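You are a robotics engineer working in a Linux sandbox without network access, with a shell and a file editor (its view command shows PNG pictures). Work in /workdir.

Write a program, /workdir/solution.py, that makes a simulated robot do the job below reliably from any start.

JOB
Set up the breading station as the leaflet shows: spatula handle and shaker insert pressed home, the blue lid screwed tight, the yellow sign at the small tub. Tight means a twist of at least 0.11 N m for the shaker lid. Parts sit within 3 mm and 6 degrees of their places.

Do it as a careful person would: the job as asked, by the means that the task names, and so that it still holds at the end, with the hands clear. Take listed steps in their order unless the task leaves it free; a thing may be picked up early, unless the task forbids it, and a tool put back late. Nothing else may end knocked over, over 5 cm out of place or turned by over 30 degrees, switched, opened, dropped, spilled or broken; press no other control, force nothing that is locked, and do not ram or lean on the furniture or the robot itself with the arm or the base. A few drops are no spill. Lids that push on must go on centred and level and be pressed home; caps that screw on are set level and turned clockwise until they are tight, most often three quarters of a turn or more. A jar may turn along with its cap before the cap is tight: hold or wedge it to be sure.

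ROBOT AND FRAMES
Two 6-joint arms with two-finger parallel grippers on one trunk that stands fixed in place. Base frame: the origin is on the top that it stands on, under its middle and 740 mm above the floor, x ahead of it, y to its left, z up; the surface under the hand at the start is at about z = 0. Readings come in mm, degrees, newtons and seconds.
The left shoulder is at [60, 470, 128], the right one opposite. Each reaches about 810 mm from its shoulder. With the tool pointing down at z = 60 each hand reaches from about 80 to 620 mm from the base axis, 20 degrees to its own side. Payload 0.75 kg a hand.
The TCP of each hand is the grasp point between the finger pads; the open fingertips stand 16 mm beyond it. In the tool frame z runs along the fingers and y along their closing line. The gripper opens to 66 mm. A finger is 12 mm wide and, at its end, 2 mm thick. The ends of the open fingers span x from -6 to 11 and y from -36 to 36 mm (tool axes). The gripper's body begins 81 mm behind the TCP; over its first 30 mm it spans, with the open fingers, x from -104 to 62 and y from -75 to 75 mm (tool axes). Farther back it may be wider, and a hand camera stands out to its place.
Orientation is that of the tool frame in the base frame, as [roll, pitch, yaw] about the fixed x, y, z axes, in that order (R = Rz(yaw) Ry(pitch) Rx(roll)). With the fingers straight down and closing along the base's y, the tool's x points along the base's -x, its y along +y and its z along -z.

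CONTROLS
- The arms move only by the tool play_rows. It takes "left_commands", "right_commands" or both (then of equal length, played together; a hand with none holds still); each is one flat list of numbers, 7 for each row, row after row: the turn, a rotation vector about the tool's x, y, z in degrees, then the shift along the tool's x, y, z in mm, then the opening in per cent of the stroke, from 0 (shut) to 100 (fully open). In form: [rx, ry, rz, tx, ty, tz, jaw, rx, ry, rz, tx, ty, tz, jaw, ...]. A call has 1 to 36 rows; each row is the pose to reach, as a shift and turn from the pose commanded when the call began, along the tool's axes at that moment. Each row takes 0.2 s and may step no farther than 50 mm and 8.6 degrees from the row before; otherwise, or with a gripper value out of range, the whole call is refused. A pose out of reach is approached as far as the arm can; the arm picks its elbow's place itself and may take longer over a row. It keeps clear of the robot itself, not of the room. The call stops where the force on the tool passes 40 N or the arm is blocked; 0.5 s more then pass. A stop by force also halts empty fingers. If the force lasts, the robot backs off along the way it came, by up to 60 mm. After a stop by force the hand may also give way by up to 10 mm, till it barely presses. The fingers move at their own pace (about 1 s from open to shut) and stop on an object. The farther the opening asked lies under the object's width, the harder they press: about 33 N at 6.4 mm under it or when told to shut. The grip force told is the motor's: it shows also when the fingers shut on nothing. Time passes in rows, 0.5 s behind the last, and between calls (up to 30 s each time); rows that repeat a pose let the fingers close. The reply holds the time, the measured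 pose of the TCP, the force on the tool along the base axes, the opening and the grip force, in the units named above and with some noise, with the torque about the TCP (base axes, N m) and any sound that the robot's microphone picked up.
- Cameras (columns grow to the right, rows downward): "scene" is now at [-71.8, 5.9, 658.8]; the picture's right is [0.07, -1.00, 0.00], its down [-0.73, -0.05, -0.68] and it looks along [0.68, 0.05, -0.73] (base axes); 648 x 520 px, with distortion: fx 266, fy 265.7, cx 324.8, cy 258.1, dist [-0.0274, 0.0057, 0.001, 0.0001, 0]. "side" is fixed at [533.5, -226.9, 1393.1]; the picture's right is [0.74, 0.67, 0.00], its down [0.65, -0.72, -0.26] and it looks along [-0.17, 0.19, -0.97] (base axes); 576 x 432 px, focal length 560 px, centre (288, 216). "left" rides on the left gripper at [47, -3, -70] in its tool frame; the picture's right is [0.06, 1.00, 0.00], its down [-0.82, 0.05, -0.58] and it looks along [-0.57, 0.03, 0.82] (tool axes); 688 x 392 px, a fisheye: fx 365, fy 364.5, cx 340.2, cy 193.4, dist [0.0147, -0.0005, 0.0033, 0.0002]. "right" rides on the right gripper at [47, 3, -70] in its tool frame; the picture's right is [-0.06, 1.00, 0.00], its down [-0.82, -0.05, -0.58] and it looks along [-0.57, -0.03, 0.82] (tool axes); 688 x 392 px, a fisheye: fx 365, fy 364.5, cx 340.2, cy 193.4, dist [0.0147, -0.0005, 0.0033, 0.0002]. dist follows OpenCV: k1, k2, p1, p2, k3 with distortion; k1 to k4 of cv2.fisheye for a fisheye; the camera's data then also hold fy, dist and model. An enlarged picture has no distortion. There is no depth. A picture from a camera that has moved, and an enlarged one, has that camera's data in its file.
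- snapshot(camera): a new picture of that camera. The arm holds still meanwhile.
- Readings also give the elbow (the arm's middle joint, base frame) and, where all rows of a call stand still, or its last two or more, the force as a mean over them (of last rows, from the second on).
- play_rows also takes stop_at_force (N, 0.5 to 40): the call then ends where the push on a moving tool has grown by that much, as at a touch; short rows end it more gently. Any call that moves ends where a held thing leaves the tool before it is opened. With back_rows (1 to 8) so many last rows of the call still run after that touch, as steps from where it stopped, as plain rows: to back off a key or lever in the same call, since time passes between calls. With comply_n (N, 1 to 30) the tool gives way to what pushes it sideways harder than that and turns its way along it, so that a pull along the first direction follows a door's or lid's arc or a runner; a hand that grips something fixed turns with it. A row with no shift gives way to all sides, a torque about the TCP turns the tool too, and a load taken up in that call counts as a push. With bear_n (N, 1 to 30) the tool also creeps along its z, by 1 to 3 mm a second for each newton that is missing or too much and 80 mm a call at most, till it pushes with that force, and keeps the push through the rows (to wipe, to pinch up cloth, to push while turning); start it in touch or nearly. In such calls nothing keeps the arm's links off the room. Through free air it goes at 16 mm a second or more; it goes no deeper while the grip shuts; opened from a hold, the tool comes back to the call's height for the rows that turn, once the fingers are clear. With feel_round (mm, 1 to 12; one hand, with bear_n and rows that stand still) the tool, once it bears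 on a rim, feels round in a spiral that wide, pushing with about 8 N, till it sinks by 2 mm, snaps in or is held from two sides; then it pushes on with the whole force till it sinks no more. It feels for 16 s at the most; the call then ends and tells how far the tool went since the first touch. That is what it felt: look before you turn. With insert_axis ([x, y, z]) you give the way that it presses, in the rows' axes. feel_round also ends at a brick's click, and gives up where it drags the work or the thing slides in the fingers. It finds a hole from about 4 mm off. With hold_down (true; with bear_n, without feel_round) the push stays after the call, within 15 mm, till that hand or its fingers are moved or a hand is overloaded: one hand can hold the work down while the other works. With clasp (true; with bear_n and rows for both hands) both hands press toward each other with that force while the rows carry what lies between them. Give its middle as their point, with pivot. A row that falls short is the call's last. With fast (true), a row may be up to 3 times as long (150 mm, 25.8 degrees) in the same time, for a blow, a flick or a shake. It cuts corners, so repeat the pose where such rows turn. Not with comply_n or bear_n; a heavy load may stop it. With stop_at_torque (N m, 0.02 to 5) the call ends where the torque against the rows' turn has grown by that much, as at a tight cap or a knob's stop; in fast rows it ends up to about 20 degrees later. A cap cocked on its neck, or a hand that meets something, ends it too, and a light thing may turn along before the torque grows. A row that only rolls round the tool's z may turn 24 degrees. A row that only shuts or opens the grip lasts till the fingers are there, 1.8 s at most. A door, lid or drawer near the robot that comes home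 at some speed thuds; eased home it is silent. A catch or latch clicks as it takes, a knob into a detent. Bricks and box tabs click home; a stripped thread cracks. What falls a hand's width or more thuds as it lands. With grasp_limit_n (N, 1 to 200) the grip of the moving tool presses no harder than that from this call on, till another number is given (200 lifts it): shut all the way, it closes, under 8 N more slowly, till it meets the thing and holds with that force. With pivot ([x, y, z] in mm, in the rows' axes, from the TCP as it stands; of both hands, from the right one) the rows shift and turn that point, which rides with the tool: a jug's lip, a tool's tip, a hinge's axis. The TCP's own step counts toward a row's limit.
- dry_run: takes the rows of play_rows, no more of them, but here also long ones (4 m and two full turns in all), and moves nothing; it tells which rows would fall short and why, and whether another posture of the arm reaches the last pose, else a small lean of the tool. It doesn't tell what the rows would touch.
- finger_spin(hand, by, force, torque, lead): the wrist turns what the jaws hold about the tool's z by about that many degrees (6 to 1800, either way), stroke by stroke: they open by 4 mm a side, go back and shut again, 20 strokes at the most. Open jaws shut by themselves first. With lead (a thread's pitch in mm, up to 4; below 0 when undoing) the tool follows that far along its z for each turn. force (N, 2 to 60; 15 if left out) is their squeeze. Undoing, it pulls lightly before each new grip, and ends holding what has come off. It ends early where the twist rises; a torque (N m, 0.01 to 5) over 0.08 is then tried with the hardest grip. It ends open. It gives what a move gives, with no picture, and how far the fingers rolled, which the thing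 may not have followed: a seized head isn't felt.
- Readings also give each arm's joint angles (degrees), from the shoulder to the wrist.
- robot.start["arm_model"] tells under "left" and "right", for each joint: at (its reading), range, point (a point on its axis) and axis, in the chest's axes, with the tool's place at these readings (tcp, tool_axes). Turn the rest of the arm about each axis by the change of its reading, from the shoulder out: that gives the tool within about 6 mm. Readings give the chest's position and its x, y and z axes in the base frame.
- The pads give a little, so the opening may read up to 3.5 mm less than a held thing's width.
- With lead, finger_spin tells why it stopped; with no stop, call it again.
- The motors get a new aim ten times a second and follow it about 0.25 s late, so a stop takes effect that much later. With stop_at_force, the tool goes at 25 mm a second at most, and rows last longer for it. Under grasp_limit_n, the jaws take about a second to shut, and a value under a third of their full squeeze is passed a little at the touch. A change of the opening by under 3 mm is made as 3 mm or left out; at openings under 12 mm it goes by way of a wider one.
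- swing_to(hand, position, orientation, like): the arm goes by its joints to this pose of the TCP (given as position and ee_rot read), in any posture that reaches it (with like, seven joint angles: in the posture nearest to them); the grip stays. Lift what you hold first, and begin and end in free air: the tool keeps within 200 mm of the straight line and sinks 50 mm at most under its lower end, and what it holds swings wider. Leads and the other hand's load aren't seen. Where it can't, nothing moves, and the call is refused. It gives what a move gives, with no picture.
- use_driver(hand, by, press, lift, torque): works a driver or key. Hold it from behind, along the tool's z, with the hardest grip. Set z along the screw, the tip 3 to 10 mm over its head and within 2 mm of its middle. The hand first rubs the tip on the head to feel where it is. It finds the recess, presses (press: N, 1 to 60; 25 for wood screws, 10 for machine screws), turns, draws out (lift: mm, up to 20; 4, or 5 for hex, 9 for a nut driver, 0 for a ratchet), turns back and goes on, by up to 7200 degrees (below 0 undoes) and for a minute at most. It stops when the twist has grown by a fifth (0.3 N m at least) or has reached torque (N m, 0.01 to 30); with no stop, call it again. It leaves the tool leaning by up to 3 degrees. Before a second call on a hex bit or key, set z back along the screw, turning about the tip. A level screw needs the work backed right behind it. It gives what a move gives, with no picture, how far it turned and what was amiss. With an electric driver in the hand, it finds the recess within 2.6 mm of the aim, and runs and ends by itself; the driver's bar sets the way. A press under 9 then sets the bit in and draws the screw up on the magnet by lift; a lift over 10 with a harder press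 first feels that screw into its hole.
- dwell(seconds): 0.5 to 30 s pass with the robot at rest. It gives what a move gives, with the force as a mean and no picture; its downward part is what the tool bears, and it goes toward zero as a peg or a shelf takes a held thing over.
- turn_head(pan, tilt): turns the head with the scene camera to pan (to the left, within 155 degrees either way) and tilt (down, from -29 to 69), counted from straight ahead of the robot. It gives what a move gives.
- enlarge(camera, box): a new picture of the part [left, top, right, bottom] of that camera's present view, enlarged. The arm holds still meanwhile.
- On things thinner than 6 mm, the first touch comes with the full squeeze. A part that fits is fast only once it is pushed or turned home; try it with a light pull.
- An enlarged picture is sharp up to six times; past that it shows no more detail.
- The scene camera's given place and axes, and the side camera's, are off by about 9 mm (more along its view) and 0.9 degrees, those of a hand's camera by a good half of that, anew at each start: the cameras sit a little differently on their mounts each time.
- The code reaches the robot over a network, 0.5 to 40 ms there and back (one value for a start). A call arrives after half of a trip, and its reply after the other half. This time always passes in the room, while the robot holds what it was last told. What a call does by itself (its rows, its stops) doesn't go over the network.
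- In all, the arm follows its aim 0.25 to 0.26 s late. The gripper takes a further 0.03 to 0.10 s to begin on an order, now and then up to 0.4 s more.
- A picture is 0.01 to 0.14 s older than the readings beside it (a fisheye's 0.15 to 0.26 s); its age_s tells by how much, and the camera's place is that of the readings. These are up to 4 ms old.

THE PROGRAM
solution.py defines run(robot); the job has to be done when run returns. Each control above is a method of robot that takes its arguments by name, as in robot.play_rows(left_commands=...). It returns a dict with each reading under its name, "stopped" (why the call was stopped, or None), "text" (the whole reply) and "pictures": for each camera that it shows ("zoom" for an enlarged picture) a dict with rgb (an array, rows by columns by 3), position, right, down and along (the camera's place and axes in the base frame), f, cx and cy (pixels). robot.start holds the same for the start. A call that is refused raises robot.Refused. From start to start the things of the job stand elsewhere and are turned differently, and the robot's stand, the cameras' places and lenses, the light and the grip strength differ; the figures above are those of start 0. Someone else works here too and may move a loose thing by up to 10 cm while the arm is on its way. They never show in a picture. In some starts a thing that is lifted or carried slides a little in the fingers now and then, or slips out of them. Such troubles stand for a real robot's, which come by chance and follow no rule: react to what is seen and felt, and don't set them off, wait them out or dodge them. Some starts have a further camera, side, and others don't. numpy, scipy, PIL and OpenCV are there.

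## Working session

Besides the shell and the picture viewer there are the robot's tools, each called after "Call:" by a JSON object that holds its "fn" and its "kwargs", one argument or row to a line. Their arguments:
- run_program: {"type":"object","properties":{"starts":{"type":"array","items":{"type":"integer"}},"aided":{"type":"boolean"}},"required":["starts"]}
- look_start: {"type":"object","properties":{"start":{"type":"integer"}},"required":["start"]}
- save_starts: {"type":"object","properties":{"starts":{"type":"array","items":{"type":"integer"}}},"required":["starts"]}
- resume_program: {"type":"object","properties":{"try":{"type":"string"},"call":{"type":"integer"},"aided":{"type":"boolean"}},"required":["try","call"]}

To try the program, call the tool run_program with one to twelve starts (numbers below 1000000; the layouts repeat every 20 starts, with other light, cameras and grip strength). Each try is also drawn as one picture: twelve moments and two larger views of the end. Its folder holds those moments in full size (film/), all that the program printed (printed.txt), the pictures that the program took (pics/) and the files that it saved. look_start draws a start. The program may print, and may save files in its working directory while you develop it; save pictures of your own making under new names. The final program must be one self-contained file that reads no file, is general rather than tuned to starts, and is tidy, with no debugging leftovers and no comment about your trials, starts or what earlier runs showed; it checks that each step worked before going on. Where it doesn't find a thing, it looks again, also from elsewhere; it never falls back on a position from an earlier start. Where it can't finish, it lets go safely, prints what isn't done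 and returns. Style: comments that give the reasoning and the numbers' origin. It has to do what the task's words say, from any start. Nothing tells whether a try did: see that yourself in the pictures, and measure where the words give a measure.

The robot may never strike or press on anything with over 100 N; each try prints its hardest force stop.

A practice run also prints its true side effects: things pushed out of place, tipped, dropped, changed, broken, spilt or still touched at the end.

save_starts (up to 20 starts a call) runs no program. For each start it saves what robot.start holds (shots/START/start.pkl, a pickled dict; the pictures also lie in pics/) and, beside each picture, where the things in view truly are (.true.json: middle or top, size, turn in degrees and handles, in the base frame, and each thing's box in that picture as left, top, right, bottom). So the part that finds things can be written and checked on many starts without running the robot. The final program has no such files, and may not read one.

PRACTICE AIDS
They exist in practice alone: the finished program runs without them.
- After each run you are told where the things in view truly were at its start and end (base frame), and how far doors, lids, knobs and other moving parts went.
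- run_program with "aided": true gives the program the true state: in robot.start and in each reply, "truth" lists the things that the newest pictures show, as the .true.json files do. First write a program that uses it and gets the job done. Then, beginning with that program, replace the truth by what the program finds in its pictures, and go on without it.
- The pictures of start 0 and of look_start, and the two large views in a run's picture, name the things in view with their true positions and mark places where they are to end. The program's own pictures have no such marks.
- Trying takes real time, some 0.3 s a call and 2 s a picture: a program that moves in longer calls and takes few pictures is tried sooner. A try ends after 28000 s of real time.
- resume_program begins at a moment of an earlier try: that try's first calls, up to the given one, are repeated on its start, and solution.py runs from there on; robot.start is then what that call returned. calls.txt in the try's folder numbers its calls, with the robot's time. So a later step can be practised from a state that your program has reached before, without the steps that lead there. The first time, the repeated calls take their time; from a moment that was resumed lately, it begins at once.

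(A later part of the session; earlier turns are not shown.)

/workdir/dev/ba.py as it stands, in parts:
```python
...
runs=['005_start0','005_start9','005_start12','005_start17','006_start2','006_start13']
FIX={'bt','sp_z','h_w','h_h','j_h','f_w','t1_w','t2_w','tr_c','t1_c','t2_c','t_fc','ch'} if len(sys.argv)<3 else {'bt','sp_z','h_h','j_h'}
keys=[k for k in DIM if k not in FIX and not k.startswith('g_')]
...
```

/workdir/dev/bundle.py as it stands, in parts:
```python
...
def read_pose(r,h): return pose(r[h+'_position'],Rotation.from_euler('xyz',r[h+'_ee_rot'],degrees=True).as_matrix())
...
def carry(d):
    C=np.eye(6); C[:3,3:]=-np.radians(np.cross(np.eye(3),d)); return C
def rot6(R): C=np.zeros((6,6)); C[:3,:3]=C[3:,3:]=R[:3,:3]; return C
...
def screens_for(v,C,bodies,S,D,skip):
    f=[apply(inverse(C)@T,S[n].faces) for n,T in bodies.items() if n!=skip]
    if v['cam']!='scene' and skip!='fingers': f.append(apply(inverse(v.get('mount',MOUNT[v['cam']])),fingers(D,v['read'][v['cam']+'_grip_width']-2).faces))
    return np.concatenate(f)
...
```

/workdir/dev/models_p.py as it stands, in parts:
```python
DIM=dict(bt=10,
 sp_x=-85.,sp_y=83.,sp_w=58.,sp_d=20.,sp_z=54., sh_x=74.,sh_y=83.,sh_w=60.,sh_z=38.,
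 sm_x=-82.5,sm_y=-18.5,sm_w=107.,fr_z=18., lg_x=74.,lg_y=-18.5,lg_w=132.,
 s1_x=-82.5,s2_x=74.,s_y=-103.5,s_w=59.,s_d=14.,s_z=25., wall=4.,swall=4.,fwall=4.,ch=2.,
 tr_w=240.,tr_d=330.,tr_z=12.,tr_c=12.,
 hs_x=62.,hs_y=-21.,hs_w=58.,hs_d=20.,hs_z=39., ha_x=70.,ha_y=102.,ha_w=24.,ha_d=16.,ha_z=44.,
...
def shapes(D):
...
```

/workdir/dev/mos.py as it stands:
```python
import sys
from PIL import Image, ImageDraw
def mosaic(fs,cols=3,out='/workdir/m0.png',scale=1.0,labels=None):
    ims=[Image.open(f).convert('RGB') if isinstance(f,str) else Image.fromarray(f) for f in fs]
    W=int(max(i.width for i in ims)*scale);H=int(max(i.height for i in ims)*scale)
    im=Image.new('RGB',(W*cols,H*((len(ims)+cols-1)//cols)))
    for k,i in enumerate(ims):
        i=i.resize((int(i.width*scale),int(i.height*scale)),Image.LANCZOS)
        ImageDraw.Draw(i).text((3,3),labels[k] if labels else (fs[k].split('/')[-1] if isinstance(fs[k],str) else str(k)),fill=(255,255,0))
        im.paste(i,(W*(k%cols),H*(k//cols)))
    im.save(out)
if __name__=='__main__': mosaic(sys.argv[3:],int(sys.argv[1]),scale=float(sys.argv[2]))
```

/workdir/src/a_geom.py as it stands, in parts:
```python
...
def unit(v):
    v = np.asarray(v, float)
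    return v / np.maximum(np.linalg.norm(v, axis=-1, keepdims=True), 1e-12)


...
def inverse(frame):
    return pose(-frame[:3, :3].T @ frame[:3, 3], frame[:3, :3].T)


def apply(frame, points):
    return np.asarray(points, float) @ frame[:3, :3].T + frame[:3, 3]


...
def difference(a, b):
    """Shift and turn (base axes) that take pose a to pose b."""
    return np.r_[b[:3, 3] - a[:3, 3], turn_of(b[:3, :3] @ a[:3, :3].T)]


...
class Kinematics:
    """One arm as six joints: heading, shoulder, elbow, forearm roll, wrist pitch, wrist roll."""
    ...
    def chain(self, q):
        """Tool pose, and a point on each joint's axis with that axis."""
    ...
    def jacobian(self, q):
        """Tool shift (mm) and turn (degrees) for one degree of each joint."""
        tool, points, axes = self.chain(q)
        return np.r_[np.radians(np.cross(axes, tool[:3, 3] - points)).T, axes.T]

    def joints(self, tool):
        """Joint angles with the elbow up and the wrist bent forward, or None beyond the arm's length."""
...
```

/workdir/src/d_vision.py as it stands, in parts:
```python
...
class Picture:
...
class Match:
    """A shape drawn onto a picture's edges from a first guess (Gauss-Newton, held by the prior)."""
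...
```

View /workdir/m0.png

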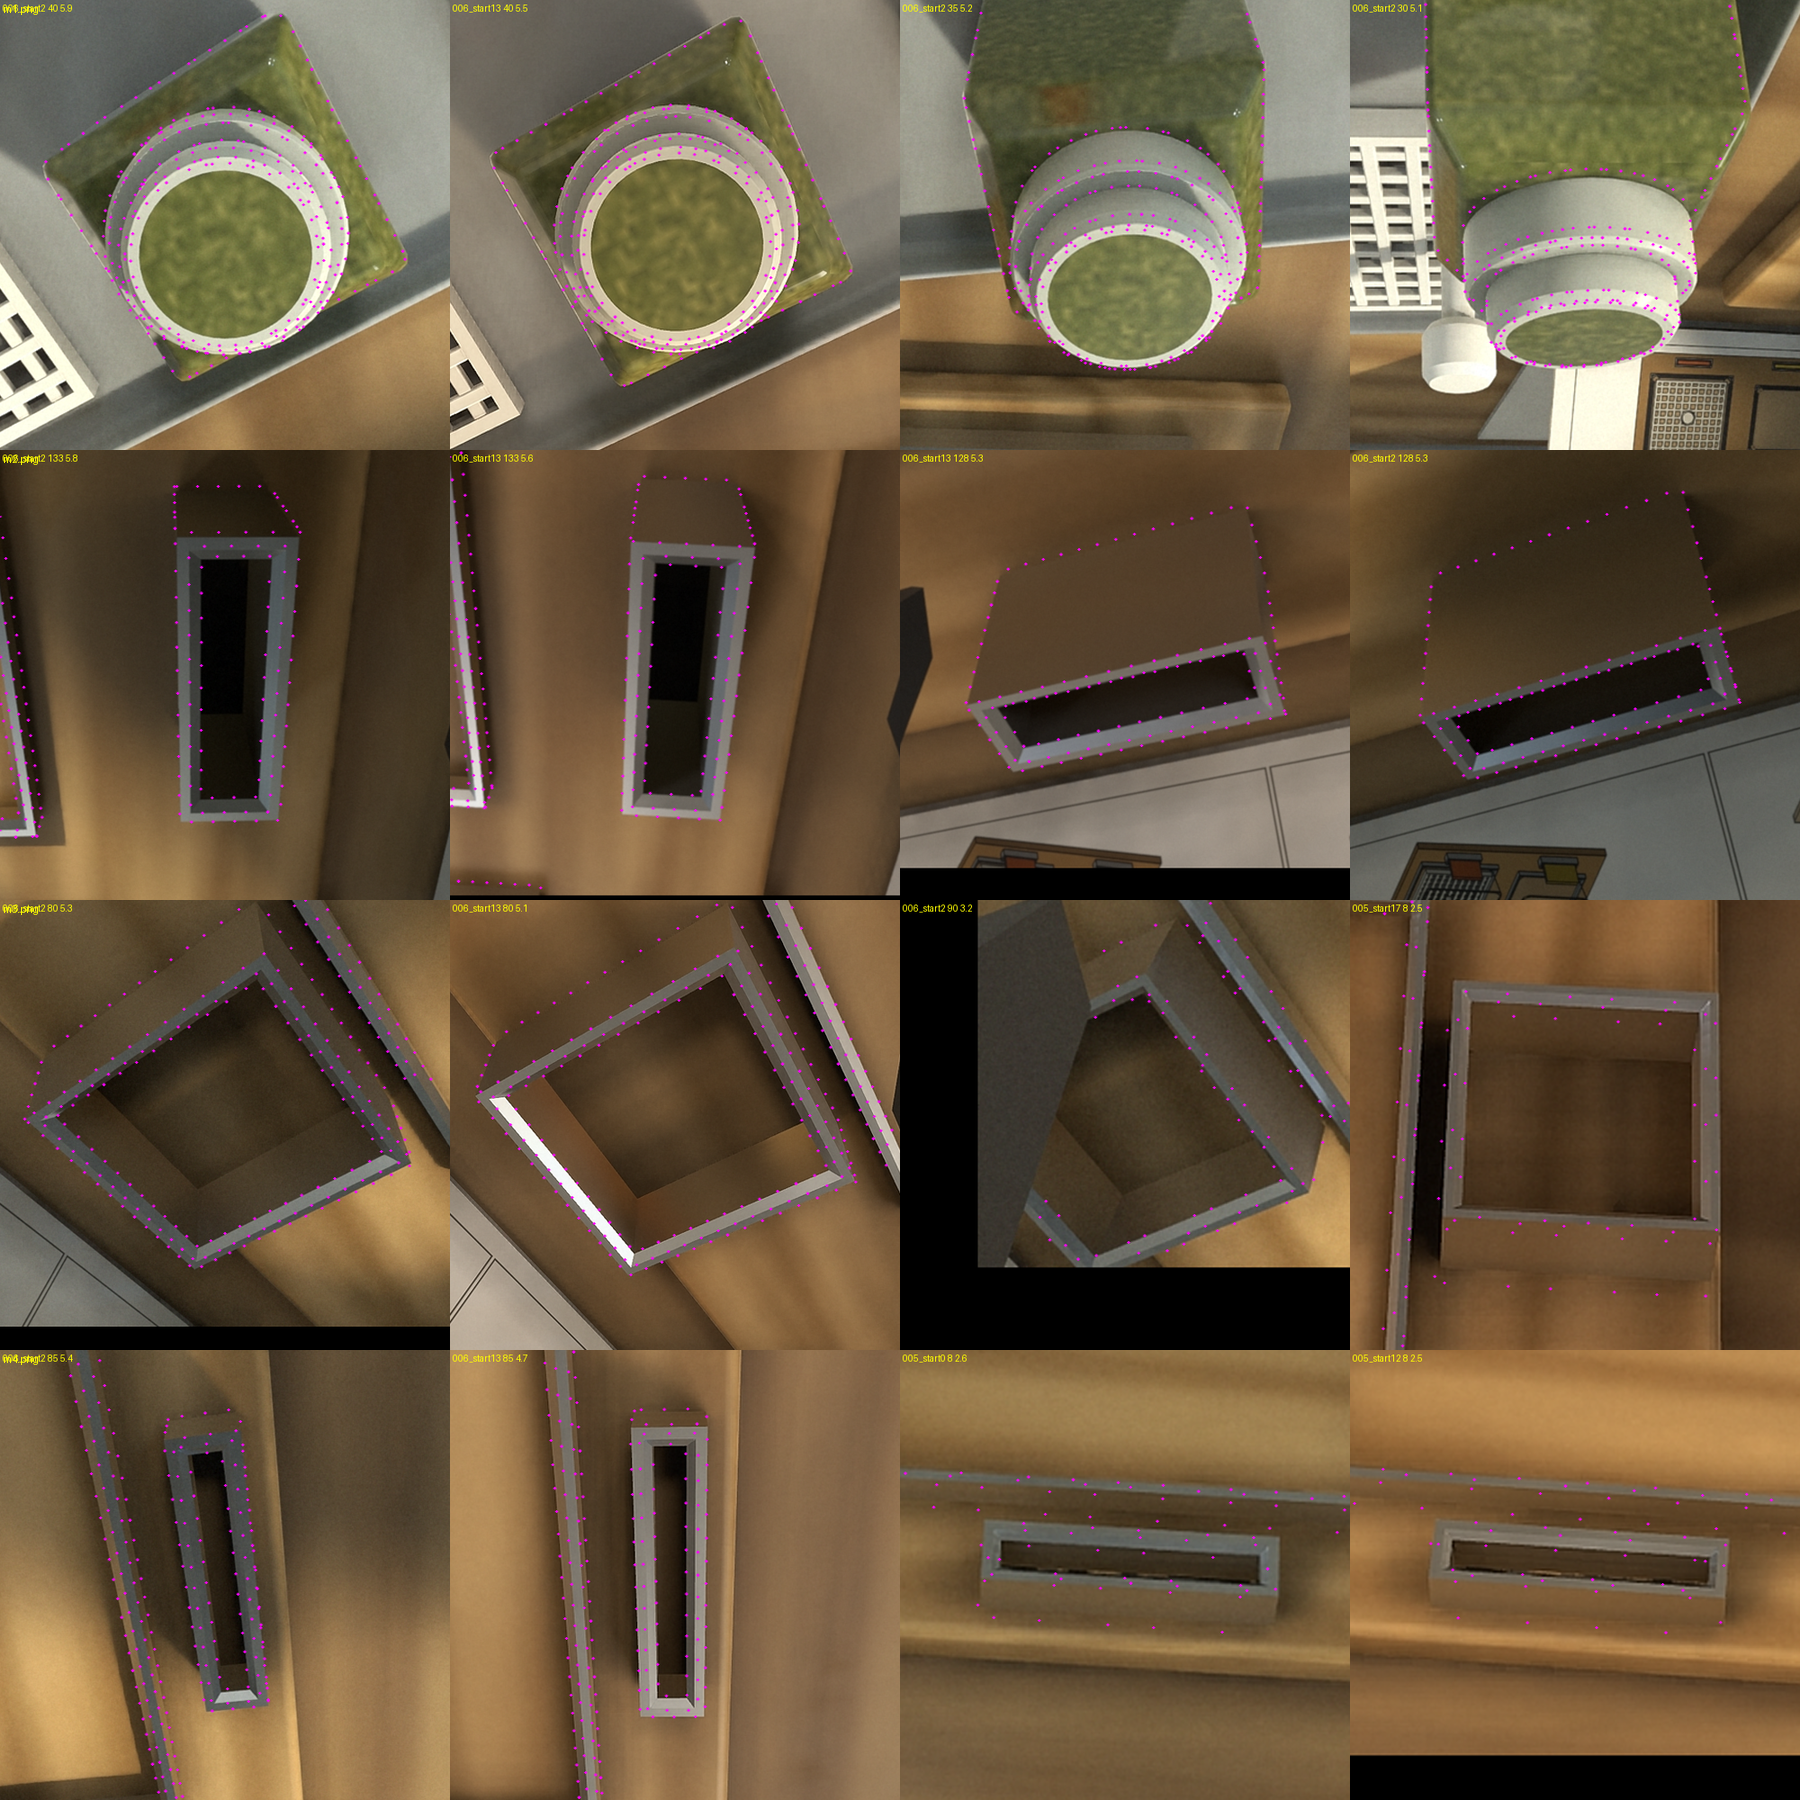

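```bash
cd /workdir; export OMP_NUM_THREADS=1 OPENBLAS_NUM_THREADS=1; python3 - <<'EOF'
import json
D=json.load(open('dev/dim.json')); D.update(bt=12.5,j_z2=72.); json.dump(D,open('dev/dim.json','w'))
EOF
sed -i "s/else {'bt','sp_z','h_h','j_h'}/else {'h_h'}/" dev/ba.py; python3 dev/ba.py "[1.5,1.5,1,1,.7,.5]" all | tail -2
python3 dev/crop.py "small tub" "[0,0,25]" 170 1 4; cp m0.png m1.png;  python3 dev/crop.py "large tub" "[0,0,25]" 200 1 4; cp m0.png m2.png; python3 dev/crop.py sifter "[0,0,30]" 150 1 4; cp m0.png m3.png;  python3 dev/crop.py "yellow sign" "[0,0,20]" 90 1 4; cp m0.png m4.png; python3 dev/mos.py 1 0.9 m1.png m2.png m3.png m4.png
```

```text
0.5 0.12 {'board': 0.69, 'sifter': 0.64, 'shaker': 0.54, 'lid': 0.69, 'utensil ': 0.56, 'insert': 0.63, 'head': 0.59, 'handle': 0.69, 'large tu': 0.59, 'small tu': 0.65, 'tub tray': 0.63, 'yellow s': 0.73, 'orange s': 0.75}
bt=11.9 sp_x=-85.2 sp_y=84.0 sp_w=57.9 sp_d=20.8 sp_z=53.9 sh_x=74.3 sh_y=83.8 sh_w=59.8 sh_z=35.6 sm_x=-82.1 sm_y=-18.3 sm_w=107.2 fr_z=19.3 lg_x=74.3 lg_y=-18.4 lg_w=132.2 s1_x=-82.0 s2_x=74.3 s_y=-101.7 s_w=58.7 s_d=13.6 s_z=23.9 wall=4.5 swall=3.9 fwall=4.4 ch=2.2 tr_w=241.0 tr_d=330.9 tr_z=12.7 tr_c=12.3 hs_x=62.1 hs_y=-21.1 hs_w=58.2 hs_d=19.0 hs_z=40.0 ha_x=70.3 ha_y=100.0 ha_w=24.0 ha_d=15.9 ha_z=43.6 ss_x=75.1 ss_y1=-100.2 ss_y2=-20.0 ss_w=60.2 ss_d=14.6 ss_z=13.9 h_d=10.9 h_sw=14.9 h_sd=6.4 h_z=55.0? h_w=47.7 j_w=49.6 j_z=62.9 j_w2=39.7 j_z2=71.8 j_r1=19.7 j_z3=82.5 j_c=1.0 j_r2=16.0 j_r3=14.8 j_h=90.6 i_r=19.5 i_h=10.4 i_hr=2.7 i_hp=10.0? l_r=24.6 l_h=24.1 f_w=112.6 f_z=8.6 f_i=104.0 f_r1=5.1 f_r2=11.2 f_z1=38.3 f_z2=41.4 f_z3=53.9 f_r3=7.9 t1_b=95.9 t1_w=105.0 t1_c=11.6 t1_f=81.4 t2_b=121.1 t2_w=130.1 t2_c=12.1 t2_f=104.3 t_wall=2.7 t_fz=2.5 t_bz=6.0 t_fc=9.4? i_c=0.8 l_c=0.2
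```

View /workdir/m0.png

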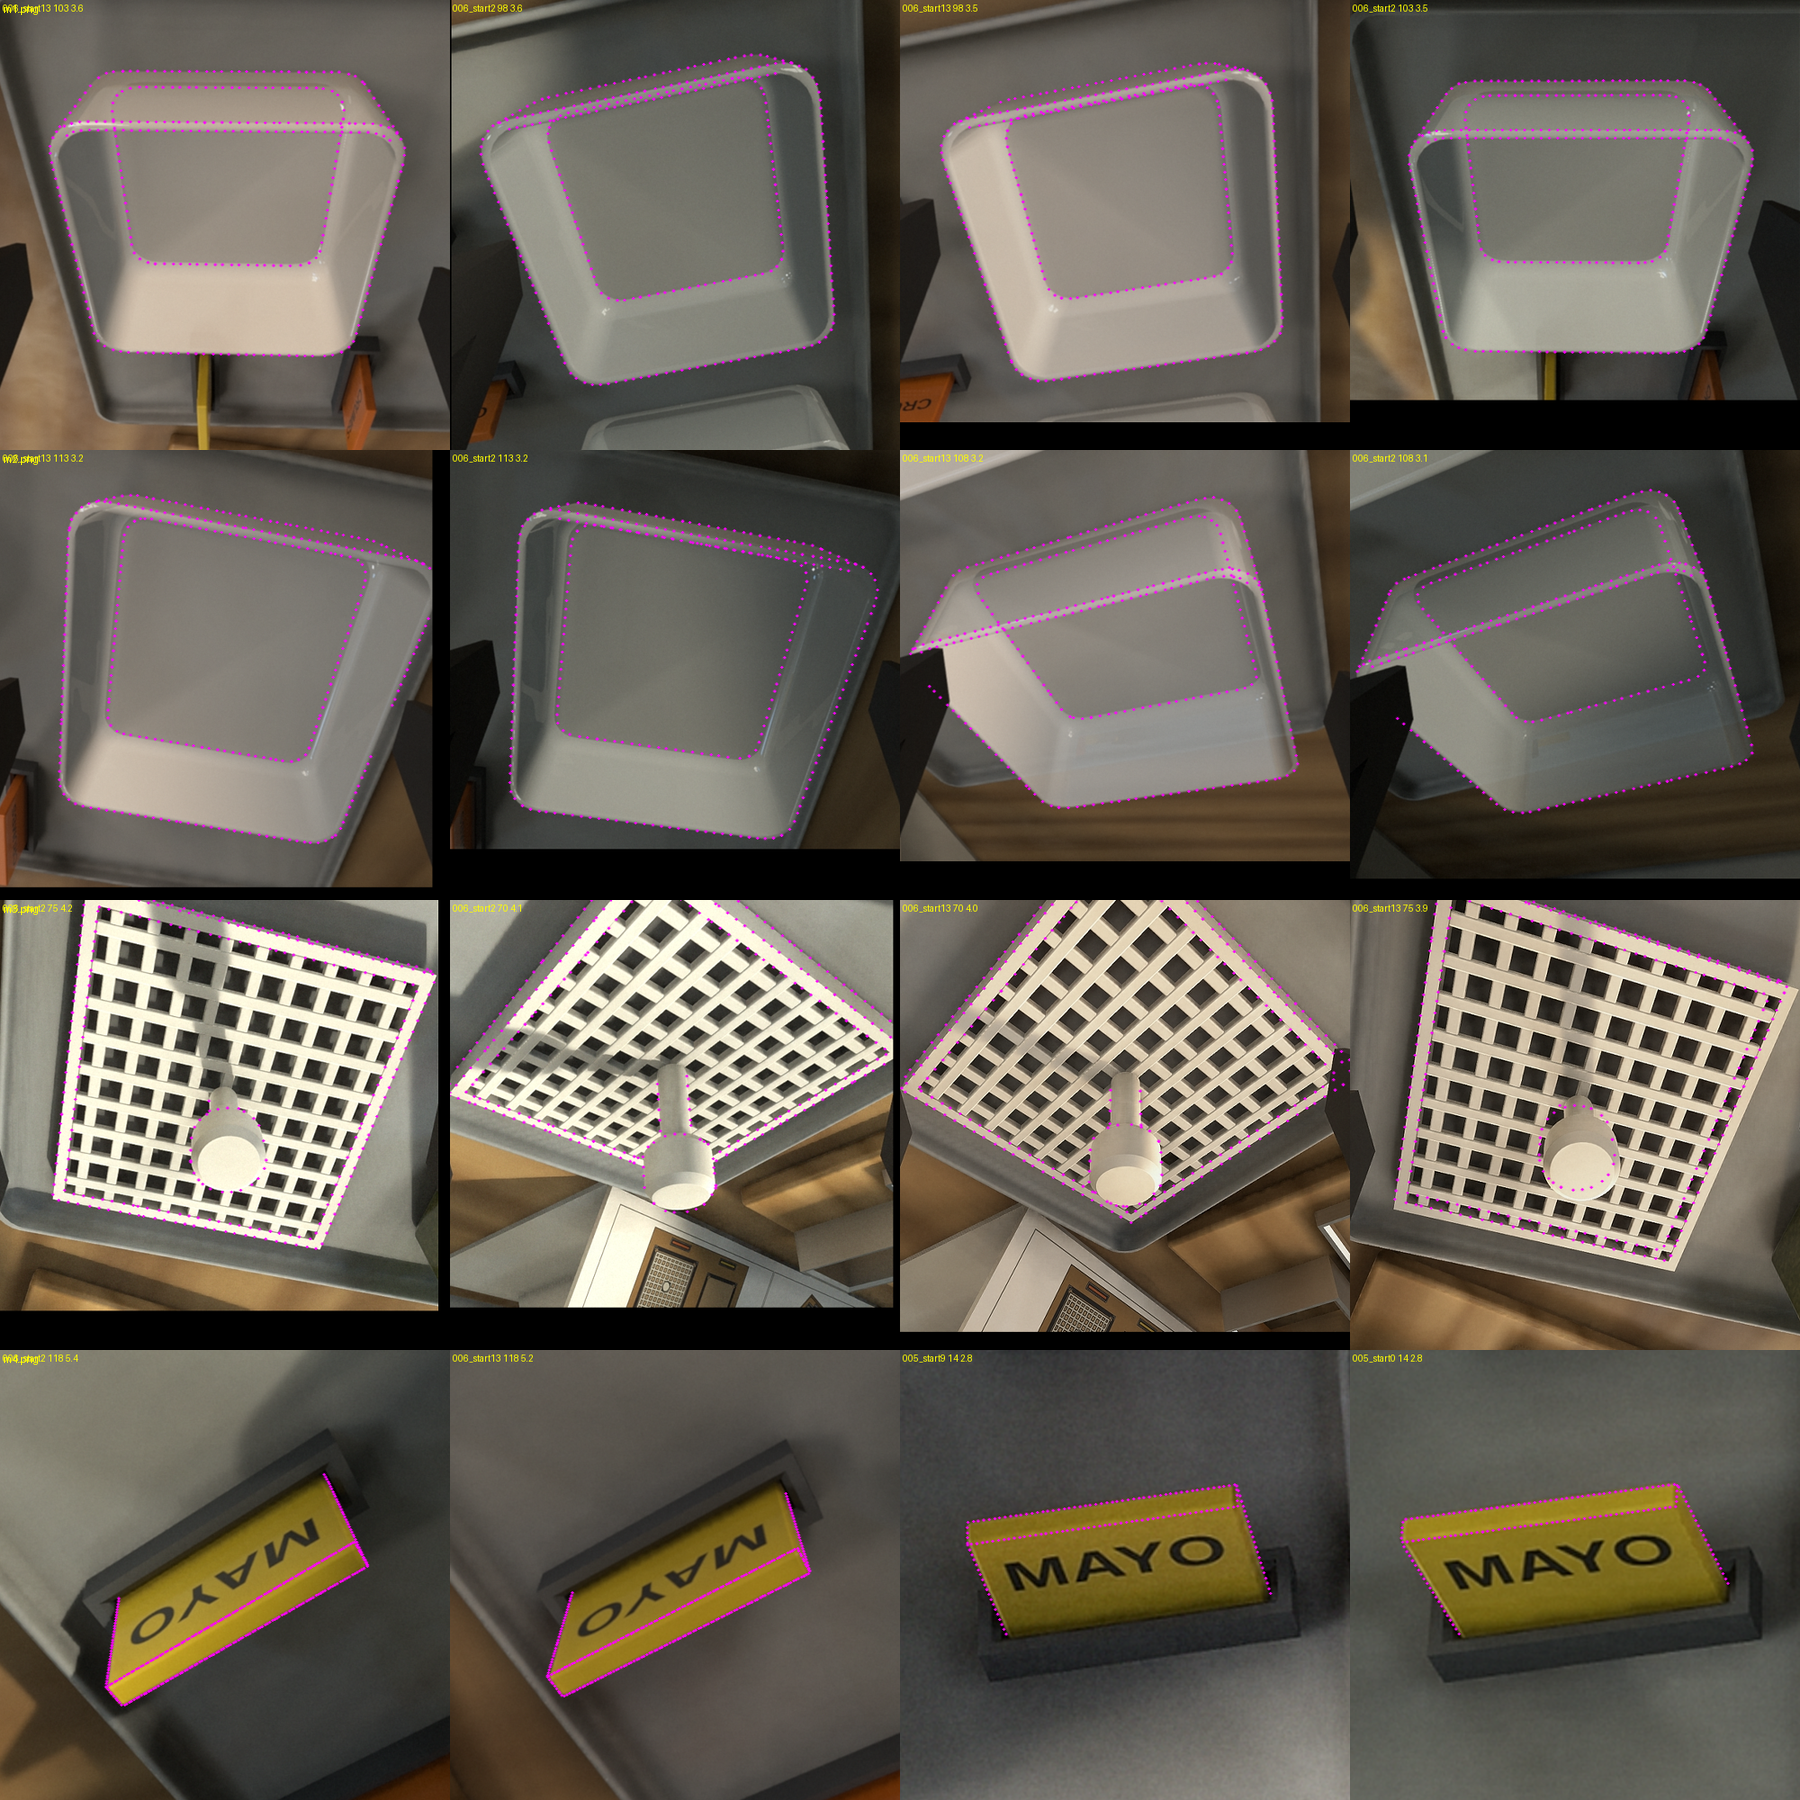

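```bash
cd /workdir; export OMP_NUM_THREADS=1 OPENBLAS_NUM_THREADS=1; cat > dev/err1.py <<'EOF'
exec(open('/workdir/dev/bundle.py').read())
runs=['005_start0','005_start9','005_start12','005_start17','006_start2','006_start13']
B=pickle.load(open('/workdir/dev/bodies.pkl','rb')); S=shapes(DIM)
st=pickle.load(open('/workdir/shots/0/start.pkl','rb'))
out=[]
for run in runs:
    V,tr=pickle.load(open(f'/workdir/dev/v_{run}.pkl','rb'))
    for v in V:
        if v['cam']=='scene': continue
        pic=Picture(v['data']); C=v['C']; I=np.zeros((6,6)); qs=[]
        for n in v['seen']:
            T=B[run][n]; place=inverse(C)@T
            m=Match(pic,S[n],place,np.diag([.2,.2,.2,.05,.05,.05])**2,screens_for(v,C,B[run],S,DIM,n),np.zeros(6))
            if m.count==0: continue
            H=-rot6(C.T)@carry(T[:3,3]-C[:3,3]); I+=H.T@m.information@H; qs.append((m.quality,m.count))
        q=sum(a*b for a,b in qs)/sum(b for a,b in qs)
        out.append(dict(run=run,i=v['i'],cam=v['cam'],zoom=v['zoom'],C=C,stated=v['stated'],read=v['read'],I=I,q=q))
pickle.dump(out,open('/workdir/dev/err.pkl','wb'))
EOF
python3 dev/err1.py; cat > dev/err2.py <<'EOF'
exec(open('/workdir/dev/bundle.py').read())
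E=pickle.load(open('/workdir/dev/err.pkl','rb'))
for e in E:
    if e['run'] in ('006_start13','005_start9') and not e['zoom'] and e['i']<150:
        h=e['cam']; T=read_pose(e['read'],h); Tt=e['C']@inverse(e['stated'])@T
        sd=np.sqrt(np.diag(np.linalg.inv(e['I']+1e-6*np.eye(6))))
        print(e['run'][4:],e['i'],h[0],np.array(e['read'][h+'_joint angles'])[[0,1,3,4,5,6]].round(0),difference(T,Tt).round(1),round(e['q'],2),sd[:3].max().round(1),sd[3:].max().round(2))
EOF
python3 dev/err2.py
```

```text
start9 19 r [  11.  -19.  114.   -7.   74. -104.] [ 1.4  9.4 -4.   0.9 -0.3  2.8] 0.59 0.3 0.07
start9 21 r [  6. -32. 122.  -9.  86. -76.] [ 5.4  9.5 -9.3  1.5 -0.2  3. ] 0.6 0.4 0.08
start9 23 r [ 42.  -8. 102.  10.  87.  87.] [-0.6 -6.6 -6.   1.4  0.4  2.5] 0.52 0.4 0.09
start9 25 r [  2.   2.  91.  -9.  91. -82.] [ 5.4  8.8 -8.6  1.9 -0.3  2.9] 0.59 0.3 0.07
start9 27 r [ 37.  -1.  95.   8.  82. 115.] [-0.5 -5.9 -1.7  2.   1.3  2.2] 0.42 0.5 0.11
start9 29 r [  -1.  -21.  115.   -5.   68. -122.] [  2.3   4.6 -10.4   1.9  -0.    2.4] 0.65 0.5 0.08
start9 31 r [ 68.  13.  77.   6.  78. 115.] [  1.6 -15.   -7.    2.    0.5   3.4] 0.59 1.2 0.17
start9 33 r [ 74.  32.  48.   3. 102.  79.] [ 8.5 -8.7 -2.1  1.2  1.8  3.5] 0.61 0.5 0.09
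start9 35 r [59. 18. 84. -8. 73. 30.] [11.7 -3.2 -6.1  1.1  0.8  2.9] 0.66 0.6 0.16
start9 37 r [ 66.  10. 101. -11.  48. 107.] [  5.2 -12.4  -9.    0.6  -0.1   2.5] 0.61 0.6 0.15
start9 39 r [ 53.   9.  97.  -9.  51. -98.] [-1.2  2.1 -5.6  2.3  0.8  2.5] 0.56 0.4 0.11
start9 41 r [ 74.  19.  76. -10.  73. 102.] [  6.3 -12.6  -7.6   0.6   0.7   3.2] 0.64 0.5 0.13
start9 43 r [ 58.  23.  71. -10.  84. -24.] [ 7.3  5.9 -4.6  0.5  1.2  2.9] 0.7 0.4 0.1
start9 45 r [ 69.   7. 105.  -6.  55.  51.] [10.3 -5.2 -3.6  0.4  0.8  2.3] 0.62 0.6 0.14
start9 47 r [ 47.  20.  77.  -6.  67. -78.] [ 1.6  9.1 -2.8  0.5  0.3  2.9] 0.66 0.5 0.11
start9 49 r [ 71.   9. 102.  -7.  52.  70.] [10.  -7.4 -4.8  0.3  0.6  2.3] 0.58 0.7 0.11
start9 51 r [ 66.   9. 101.  -2.  44.  85.] [ 8.4 -8.6 -6.3  0.1 -0.   2. ] 0.64 0.5 0.11
start9 53 r [ 69.  19.  91. -15.  46.  91.] [ 9.3 -9.1 -4.9 -0.4  0.3  2. ] 0.64 0.4 0.1
start9 56 r [ 57.  19.  61.   0. 102.   7.] [11.  -5.4 -5.7  2.8  1.2  4.2] 0.59 1.9 0.36
start9 58 r [ 57.  19.  61.   0. 102.   7.] [10.6 -1.2 -7.5  2.1  0.9  3.7] 0.63 1.7 0.32
start9 60 r [ 57.  19.  61.   0. 102.   7.] [13.1  1.3 -6.6  1.6  1.6  3.6] 0.63 1.1 0.19
start9 63 l [ 52. -23. 136. -18.  62.  74.] [ 0.2  2.2 -2.6 -0.2  0.8  1.4] 0.75 0.2 0.05
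start9 65 l [ -3. -25. 130.   8.  64. -77.] [ 0.6 -0.1 -1.3 -1.1  0.9  1.1] 0.62 0.4 0.07
start9 67 l [ -1. -13. 122.   7.  74. -66.] [-0.2  0.1 -0.4 -0.9  0.9  1.2] 0.65 0.3 0.06
start9 69 l [ 40.   5. 101.   7.  76.  88.] [-0.1  0.6 -0.3 -0.3  0.9  1.2] 0.68 0.2 0.06
start9 71 l [ 32.  -4. 118.  11.  58.  74.] [ 0.3 -0.8 -0.8 -0.3  1.2  1.3] 0.66 0.3 0.09
start9 73 l [ 56. -26. 131. -11.  68.  62.] [-0.   2.5 -2.6 -0.1  0.9  1.2] 0.77 0.2 0.05
start9 75 l [ 75.  10.  96. -16.  52. 117.] [ 2.6 -0.1 -2.4  0.6  1.   1.8] 0.65 0.9 0.19
start9 77 l [ 46.  -1. 118.  -7.  34. -34.] [ 2.9  5.6 -1.5 -0.2  1.5  1.4] 0.55 0.7 0.11
start9 79 l [ 57.  32.  58. -10.  80. -21.] [ 2.5  3.  -1.3  0.3  1.1  1.3] 0.57 0.5 0.13
start9 81 l [ 77.  35.  52. -12.  86.  64.] [ 3.7  3.8 -2.8  0.1  0.9  0.5] 0.61 0.3 0.07
start9 83 l [63. 42. 40.  2. 89. 56.] [-0.2  1.  -2.7  0.5  0.4  0.9] 0.56 0.5 0.12
start9 85 l [ 62.  54.  18.  -5. 104.  32.] [-1.7  2.8  0.6 -0.1  0.1  0.9] 0.66 0.4 0.08
start9 87 l [ 62.  56.  13.  -5. 105.  36.] [-1.2  3.7 -2.4  0.6  0.2 -0.5] 0.68 0.5 0.1
start9 89 l [ 62.  56.  14.  -5. 105.  36.] [-0.6  3.  -3.   0.3  0.1  0.8] 0.67 0.5 0.1
start9 91 l [ 62.  56.  14.  -5. 105.  36.] [-0.5  2.8 -2.8  0.3  0.1  0.7] 0.68 0.5 0.1
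start9 93 l [62. 45. 46. -0. 89. 16.] [ 1.2  2.3 -2.9  0.5  0.3  1.3] 0.62 0.5 0.16
start9 95 l [ 64.  60.  17.  -7. 104.  10.] [ 1.7  3.  -3.7  0.5  0.7  1.2] 0.66 0.5 0.15
start9 97 l [ 64.  62.  13.  -7. 106.   8.] [ 1.9  3.9 -4.   0.6  0.6  1.3] 0.64 0.5 0.15
start9 100 l [ 64.  62.  12.  -7. 106.   9.] [ 1.7  4.3 -1.6 -0.1  0.9  0.8] 0.76 0.6 0.2
start9 102 l [ 64.  62.  13.  -7. 106.   9.] [ 2.2  3.2 -3.2  0.5  0.7  1.2] 0.66 0.7 0.23
start9 104 l [ 64.  62.  13.  -7. 106.   9.] [ 2.2  3.3 -3.4  0.5  0.6  1.2] 0.63 0.5 0.15
start13 9 r [ 28. -33. 145.   0.  59.  -2.] [ 6.4 -0.3  4.2 -3.4 -0.   2.8] 0.68 0.2 0.06
start13 14 r [   6.  -15.  134.   16.   66. -111.] [-3.7  0.9  3.1 -1.6  0.9  3.4] 0.62 0.3 0.08
start13 19 r [ 58. -20. 138.  -8.  55.  42.] [10.2 -0.2  3.6 -2.7 -1.4  2.9] 0.69 0.2 0.05
start13 24 r [ 49.  -2. 120.  -0.  73.  -1.] [ 8.2  2.   1.9 -2.6 -0.8  3. ] 0.74 0.2 0.09
start13 29 r [ 61. -25. 142. -34.  42.  62.] [ 8.1  1.6  7.2 -3.2 -2.1  1.8] 0.65 0.2 0.05
start13 34 r [ 31.  -4. 112.  10.  70. -72.] [-0.   1.9  1.8 -2.4 -0.   2.8] 0.67 0.2 0.04
start13 39 r [ 44.   7.  99.  -5.  84. -30.] [ 4.7  3.7  2.2 -2.6 -0.5  2.4] 0.71 0.2 0.05
start13 44 r [ 28. -28. 140. -11.  45.  24.] [ 6.6 -0.7  4.9 -3.8 -0.2  2.5] 0.6 0.2 0.06
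start13 49 r [ 18.  -4. 113.  -0.  72. -82.] [-0.9  2.7  2.5 -2.6  0.5  2.6] 0.7 0.2 0.05
start13 54 r [ 19.  -5. 114.   0.  71. -31.] [ 5.   2.1  2.5 -2.9  0.4  2.6] 0.76 0.2 0.05
start13 59 r [  5.   2. 112.  18.  53. -54.] [ 1.3  4.4  1.6 -2.7  0.6  3.2] 0.62 0.2 0.08
start13 64 r [ 15.   6.  86.   3.  80. -16.] [ 3.7  2.5  2.6 -3.4  0.1  1.8] 0.68 0.4 0.08
start13 69 r [ 21.  -2. 114.  14.  52. -40.] [ 2.4  3.7  1.5 -3.   0.3  2.9] 0.67 0.5 0.12
start13 74 r [ 27.  20.  78.   0.  82. -93.] [-1.7 -0.4 10.7 -3.6  0.5  2.1] 0.53 0.6 0.15
start13 79 r [ 44.  33.  67.   3.  72. -16.] [ 3.5  2.9  1.2 -2.6 -1.1  2.3] 0.74 0.4 0.12
start13 84 r [ 62.  19.  87.   0.  74. -28.] [ 3.   3.6  1.8 -2.2 -1.3  2.5] 0.74 0.6 0.2
start13 89 r [ 53.  19.  73.   0.  88. -18.] [ 4.8  3.6  2.6 -2.5 -1.   1.9] 0.69 0.7 0.14
start13 97 l [ 36. -34. 133.   0.  82.  36.] [-5.  -3.9  4.3 -0.8  2.2 -1.2] 0.75 0.3 0.08
start13 102 l [ -9. -35. 138.  15.  78. -93.] [-1.8  0.2  4.7 -2.3  0.3 -1.2] 0.52 0.3 0.06
start13 107 l [ 15. -38. 141.  -2.  53.   6.] [-5.5 -2.5  1.5 -0.7  1.6 -0.9] 0.75 0.2 0.06
start13 112 l [  4.  -4. 103.   0.  83. -66.] [-4.8  1.2  4.5 -2.1  1.3 -1.2] 0.62 0.4 0.08
start13 117 l [ 48.  -7. 124.   0.  63.  28.] [-5.4  0.7  4.4 -0.1  2.1 -0.5] 0.73 0.2 0.06
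start13 122 l [ 34.   3. 114.  -0.  64. -61.] [-4.3  6.3  4.3 -0.8  1.9 -0.5] 0.67 0.2 0.07
start13 127 l [47. 24. 83. -7. 62. 29.] [-4.3  3.6  1.  -0.   2.  -1. ] 0.76 0.7 0.27
start13 132 l [ 42.  39.  56.  -0.  87. -48.] [-3.5  7.6  4.8 -0.5  1.9 -1.5] 0.58 0.5 0.13
start13 137 l [62. 14. 97. -0. 71. 32.] [-5.1  3.5  3.   0.2  2.  -1. ] 0.7 0.4 0.08
start13 142 l [ 55.   7. 108.   6.  59. -38.] [-3.6  8.1  3.  -0.1  1.7 -0.7] 0.59 0.4 0.09
start13 147 l [ 49.   6. 102.   2.  65. -12.] [-5.7  5.2  2.2 -0.2  1.6 -1. ] 0.61 0.6 0.16
```

```bash
cd /workdir; export OMP_NUM_THREADS=1 OPENBLAS_NUM_THREADS=1; cat > dev/err3.py <<'EOF'
exec(open('/workdir/dev/bundle.py').read())
E=pickle.load(open('/workdir/dev/err.pkl','rb'))
st=pickle.load(open('/workdir/shots/0/start.pkl','rb'))
K={h:Kinematics(st['arm_model'][h],np.array([0,0,127.8])) for h in ('left','right')}
def gravity(k,q):
    T,p,a=k.chain(q); ms=[(0.8,(p[1]+p[2])/2,2),(0.9,(p[2]+p[3])/2,4),(0.9,apply(T,[-8,0,-110]),6)]
    return np.array([sum(m*np.cross(c-p[j],-Z*9.81e-3)@a[j] for m,c,n in ms if j<n) for j in range(6)])
def feats(e,which):
    k=K[e['cam']]; T=read_pose(e['read'],e['cam']); q=k.joints(T); C=e['stated']
    Jc=carry(C[:3,3]-T[:3,3])@k.jacobian(q); g=gravity(k,q); F=[];s=[]
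    if 'off' in which: F.append(Jc); s+=[1.5]*6
    if 'mount' in which: F.append(rot6(C)); s+=[4,4,4,.6,.6,.6]
    if 'base' in which: F.append(carry(C[:3,3]-k.shoulder)); s+=[2,2,2,.5,.5,.5]
    if 'sag' in which: F.append(Jc*g); s+=[.3,.3,.5,1,1,1]
    if 'gain' in which: F.append(Jc*(q-[0,10,95,0,75,0])); s+=[.01]*6
    if 'sin' in which: F+= [Jc*np.sin(np.radians(q)),Jc*np.cos(np.radians(q))]; s+=[.5]*12
    if 'len' in which:
        _,p,a=k.chain(q); F.append(np.r_[np.c_[unit(p[2]-p[1]),unit(p[3]-p[2])],np.zeros((3,2))]); s+=[2,2]
    return np.hstack(F),np.array(s),Jc,q,g
def fit(es,which,noise=.15):
    A=0;b=0;rows=[]
    for e in es:
        F,s,Jc,q,g=feats(e,which); y=difference(e['stated'],e['C'])
        R=2*np.linalg.inv(e['I']+1e-6*np.eye(6))+Jc@Jc.T*noise**2+np.diag([.3,.3,.3,.03,.03,.03])**2
        rows.append((F,y,np.linalg.inv(R),Jc,e))
    w=np.ones(len(rows))
    for it in range(6):
        A=np.diag(1/s**2)+sum(wi*F.T@W@F for wi,(F,y,W,_,_) in zip(w,rows)); x=np.linalg.solve(A,sum(wi*F.T@W@y for wi,(F,y,W,_,_) in zip(w,rows)))
        chi=np.array([(y-F@x)@W@(y-F@x) for F,y,W,_,_ in rows]); w=1/(1+chi/15)
    return x,chi,rows
if __name__=='__main__':
  for which in (['off','mount'],['off','mount','sag'],['off','mount','base'],['off','mount','gain'],['off','mount','sin'],['off','mount','len'],['off','mount','sag','base'],['off','mount','sag','gain'],['off','mount','sag','sin'],['off','mount','sag','base','gain','len']):
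    o=[]
    for run in sorted({e['run'] for e in E}):
        for h in ('left','right'):
            es=[e for e in E if e['run']==run and e['cam']==h and e['q']>.55 and (e['i']<150)]
            x,chi,rows=fit(es,which); o.append(np.median(chi))
    print(which,np.round(o,1),np.mean(o).round(2))
  for run in sorted({e['run'] for e in E}):
        for h in ('left','right'):
            es=[e for e in E if e['run']==run and e['cam']==h and e['q']>.55 and (e['i']<150)]
            x,chi,rows=fit(es,['off','mount','sag']); print(run,h[0],x[:6].round(1),x[6:12].round(1),x[12:].round(2))
EOF
python3 dev/err3.py
```

```text
Traceback (most recent call last):
  File "/workdir/dev/err3.py", line 37, in <module>
    x,chi,rows=fit(es,which); o.append(np.median(chi))
               ~~~^^^^^^^^^^
  File "/workdir/dev/err3.py", line 23, in fit
    F,s,Jc,q,g=feats(e,which); y=difference(e['stated'],e['C'])
               ~~~~~^^^^^^^^^
  File "/workdir/dev/err3.py", line 10, in feats
    Jc=carry(C[:3,3]-T[:3,3])@k.jacobian(q); g=gravity(k,q); F=[];s=[]
                              ~~~~~~~~~~^^^
  File "<string>", line 116, in jacobian
  File "<string>", line 100, in chain
TypeError: 'NoneType' object is not subscriptable
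```

```bash
cd /workdir; export OMP_NUM_THREADS=1 OPENBLAS_NUM_THREADS=1; sed -i "s/q=k.joints(T); C=e/q=np.array(e['read'][e['cam']+'_joint angles'])[[0,1,3,4,5,6]]*k.sign; C=e/" dev/err3.py; python3 dev/err3.py
```

```text
['off', 'mount'] [ 9.9  7.6 14.3  7.4  5.8 11.   9.   9.3  3.8  6.4 12.6  3.4] 8.38
['off', 'mount', 'sag'] [10.6  7.8 10.5  7.5  5.4  9.6  9.9  9.6  3.7  6.5  8.1  3.3] 7.71
['off', 'mount', 'base'] [4.5 6.9 3.9 5.6 2.3 2.7 6.6 9.  1.4 2.  1.8 2. ] 4.07
['off', 'mount', 'gain'] [9.7 6.4 9.4 6.6 4.9 7.2 9.1 9.6 3.  4.2 8.3 2.7] 6.76
['off', 'mount', 'sin'] [8.3 6.5 6.8 6.1 5.2 7.1 9.4 9.6 2.8 4.3 8.2 2.8] 6.43
['off', 'mount', 'len'] [ 7.3  7.  13.8  5.2  4.1  6.   9.  10.2  3.   5.6  9.3  3.4] 7.0
['off', 'mount', 'sag', 'base'] [ 3.8  7.5  3.6  5.7  2.3  2.6  5.9 10.6  1.2  1.7  1.9  1.9] 4.06
['off', 'mount', 'sag', 'gain'] [10.   6.8  9.2  6.3  4.7  6.3  9.  10.   2.9  4.1  7.9  2.7] 6.66
['off', 'mount', 'sag', 'sin'] [ 8.5  6.9  6.1  5.9  5.2  6.1  9.8 10.   2.5  4.3  7.7  2.8] 6.31
['off', 'mount', 'sag', 'base', 'gain', 'len'] [ 3.6  6.   3.8  5.1  1.9  2.9  4.3 11.9  1.1  1.6  1.5  2. ] 3.82
005_start0 l [-1.7  0.1  0.7  3.9 -1.   1.8] [-1.4  1.6  4.3  0.3 -0.2  0.2] [ 0.    0.08 -0.27  0.26 -0.19  0.45]
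005_start0 r [-0.2  1.1 -0.4 -1.1  1.1 -1. ] [-2.6  0.8 -5.9 -0.2  0.4  0.1] [ 0.   -0.12  0.01 -0.58  0.22 -0.13]
005_start12 l [ 1.5  0.8 -0.6 -2.7  2.1  4.6] [ 4.3 -1.   9.7  0.8 -0.2  0.6] [ 0.   -0.08 -0.09 -0.91  0.63  0.  ]
005_start12 r [-1.  -0.1  0.   2.3 -0.5 -2.3] [-2.8  2.9  7.5  0.1  0.4 -0.1] [ 0.   -0.01  0.14  0.35 -0.1   0.02]
005_start17 l [-1.   0.5 -0.1  2.8  0.  -1. ] [ 3.5  5.5 -0.7 -0.3  0.5  0. ] [ 0.   -0.   -0.02  0.19  0.68 -0.26]
005_start17 r [-0.9  0.2  0.   2.2 -0.1 -1.3] [ 1.  -4.4 -0.  -0.2  0.2 -0.2] [ 0.   -0.08  0.22 -0.79  0.13 -0.07]
005_start9 l [ 0.5  0.3 -0.3 -0.6  0.7 -0.5] [ 0.5 -0.8  0.9 -0.   0.  -0.1] [ 0.   -0.   -0.01 -0.87 -0.02  0.06]
005_start9 r [-0.9 -1.   0.8  1.8 -1.  -3.5] [-6.2  4.   9.8  0.   0.2 -0.4] [0.   0.05 0.04 0.14 0.7  0.19]
006_start13 l [ 1.1  0.8  0.9 -1.9  0.7  2.3] [-2.2  1.  -6.9  0.  -0.3  0.3] [ 0.   -0.08 -0.22 -0.35 -0.41 -0.  ]
006_start13 r [ 0.8  1.2 -1.4 -2.6  1.7 -0.9] [ 0.7  6.7  1.9 -0.2 -0.1 -0.2] [ 0.   -0.07  0.12 -0.02 -0.68  0.  ]
006_start2 l [-1.8 -0.8 -1.   3.6 -0.1  0.2] [-4.7 -3.7 -4.  -0.5  0.2  0.4] [ 0.    0.18  0.03  1.13  0.16 -0.  ]
006_start2 r [ 0.7  0.3  0.5 -1.9 -1.1  4.4] [-0.7 -2.7  5.5  0.1 -0.9  0.2] [ 0.    0.   -0.01 -0.21 -0.16 -0.  ]
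```

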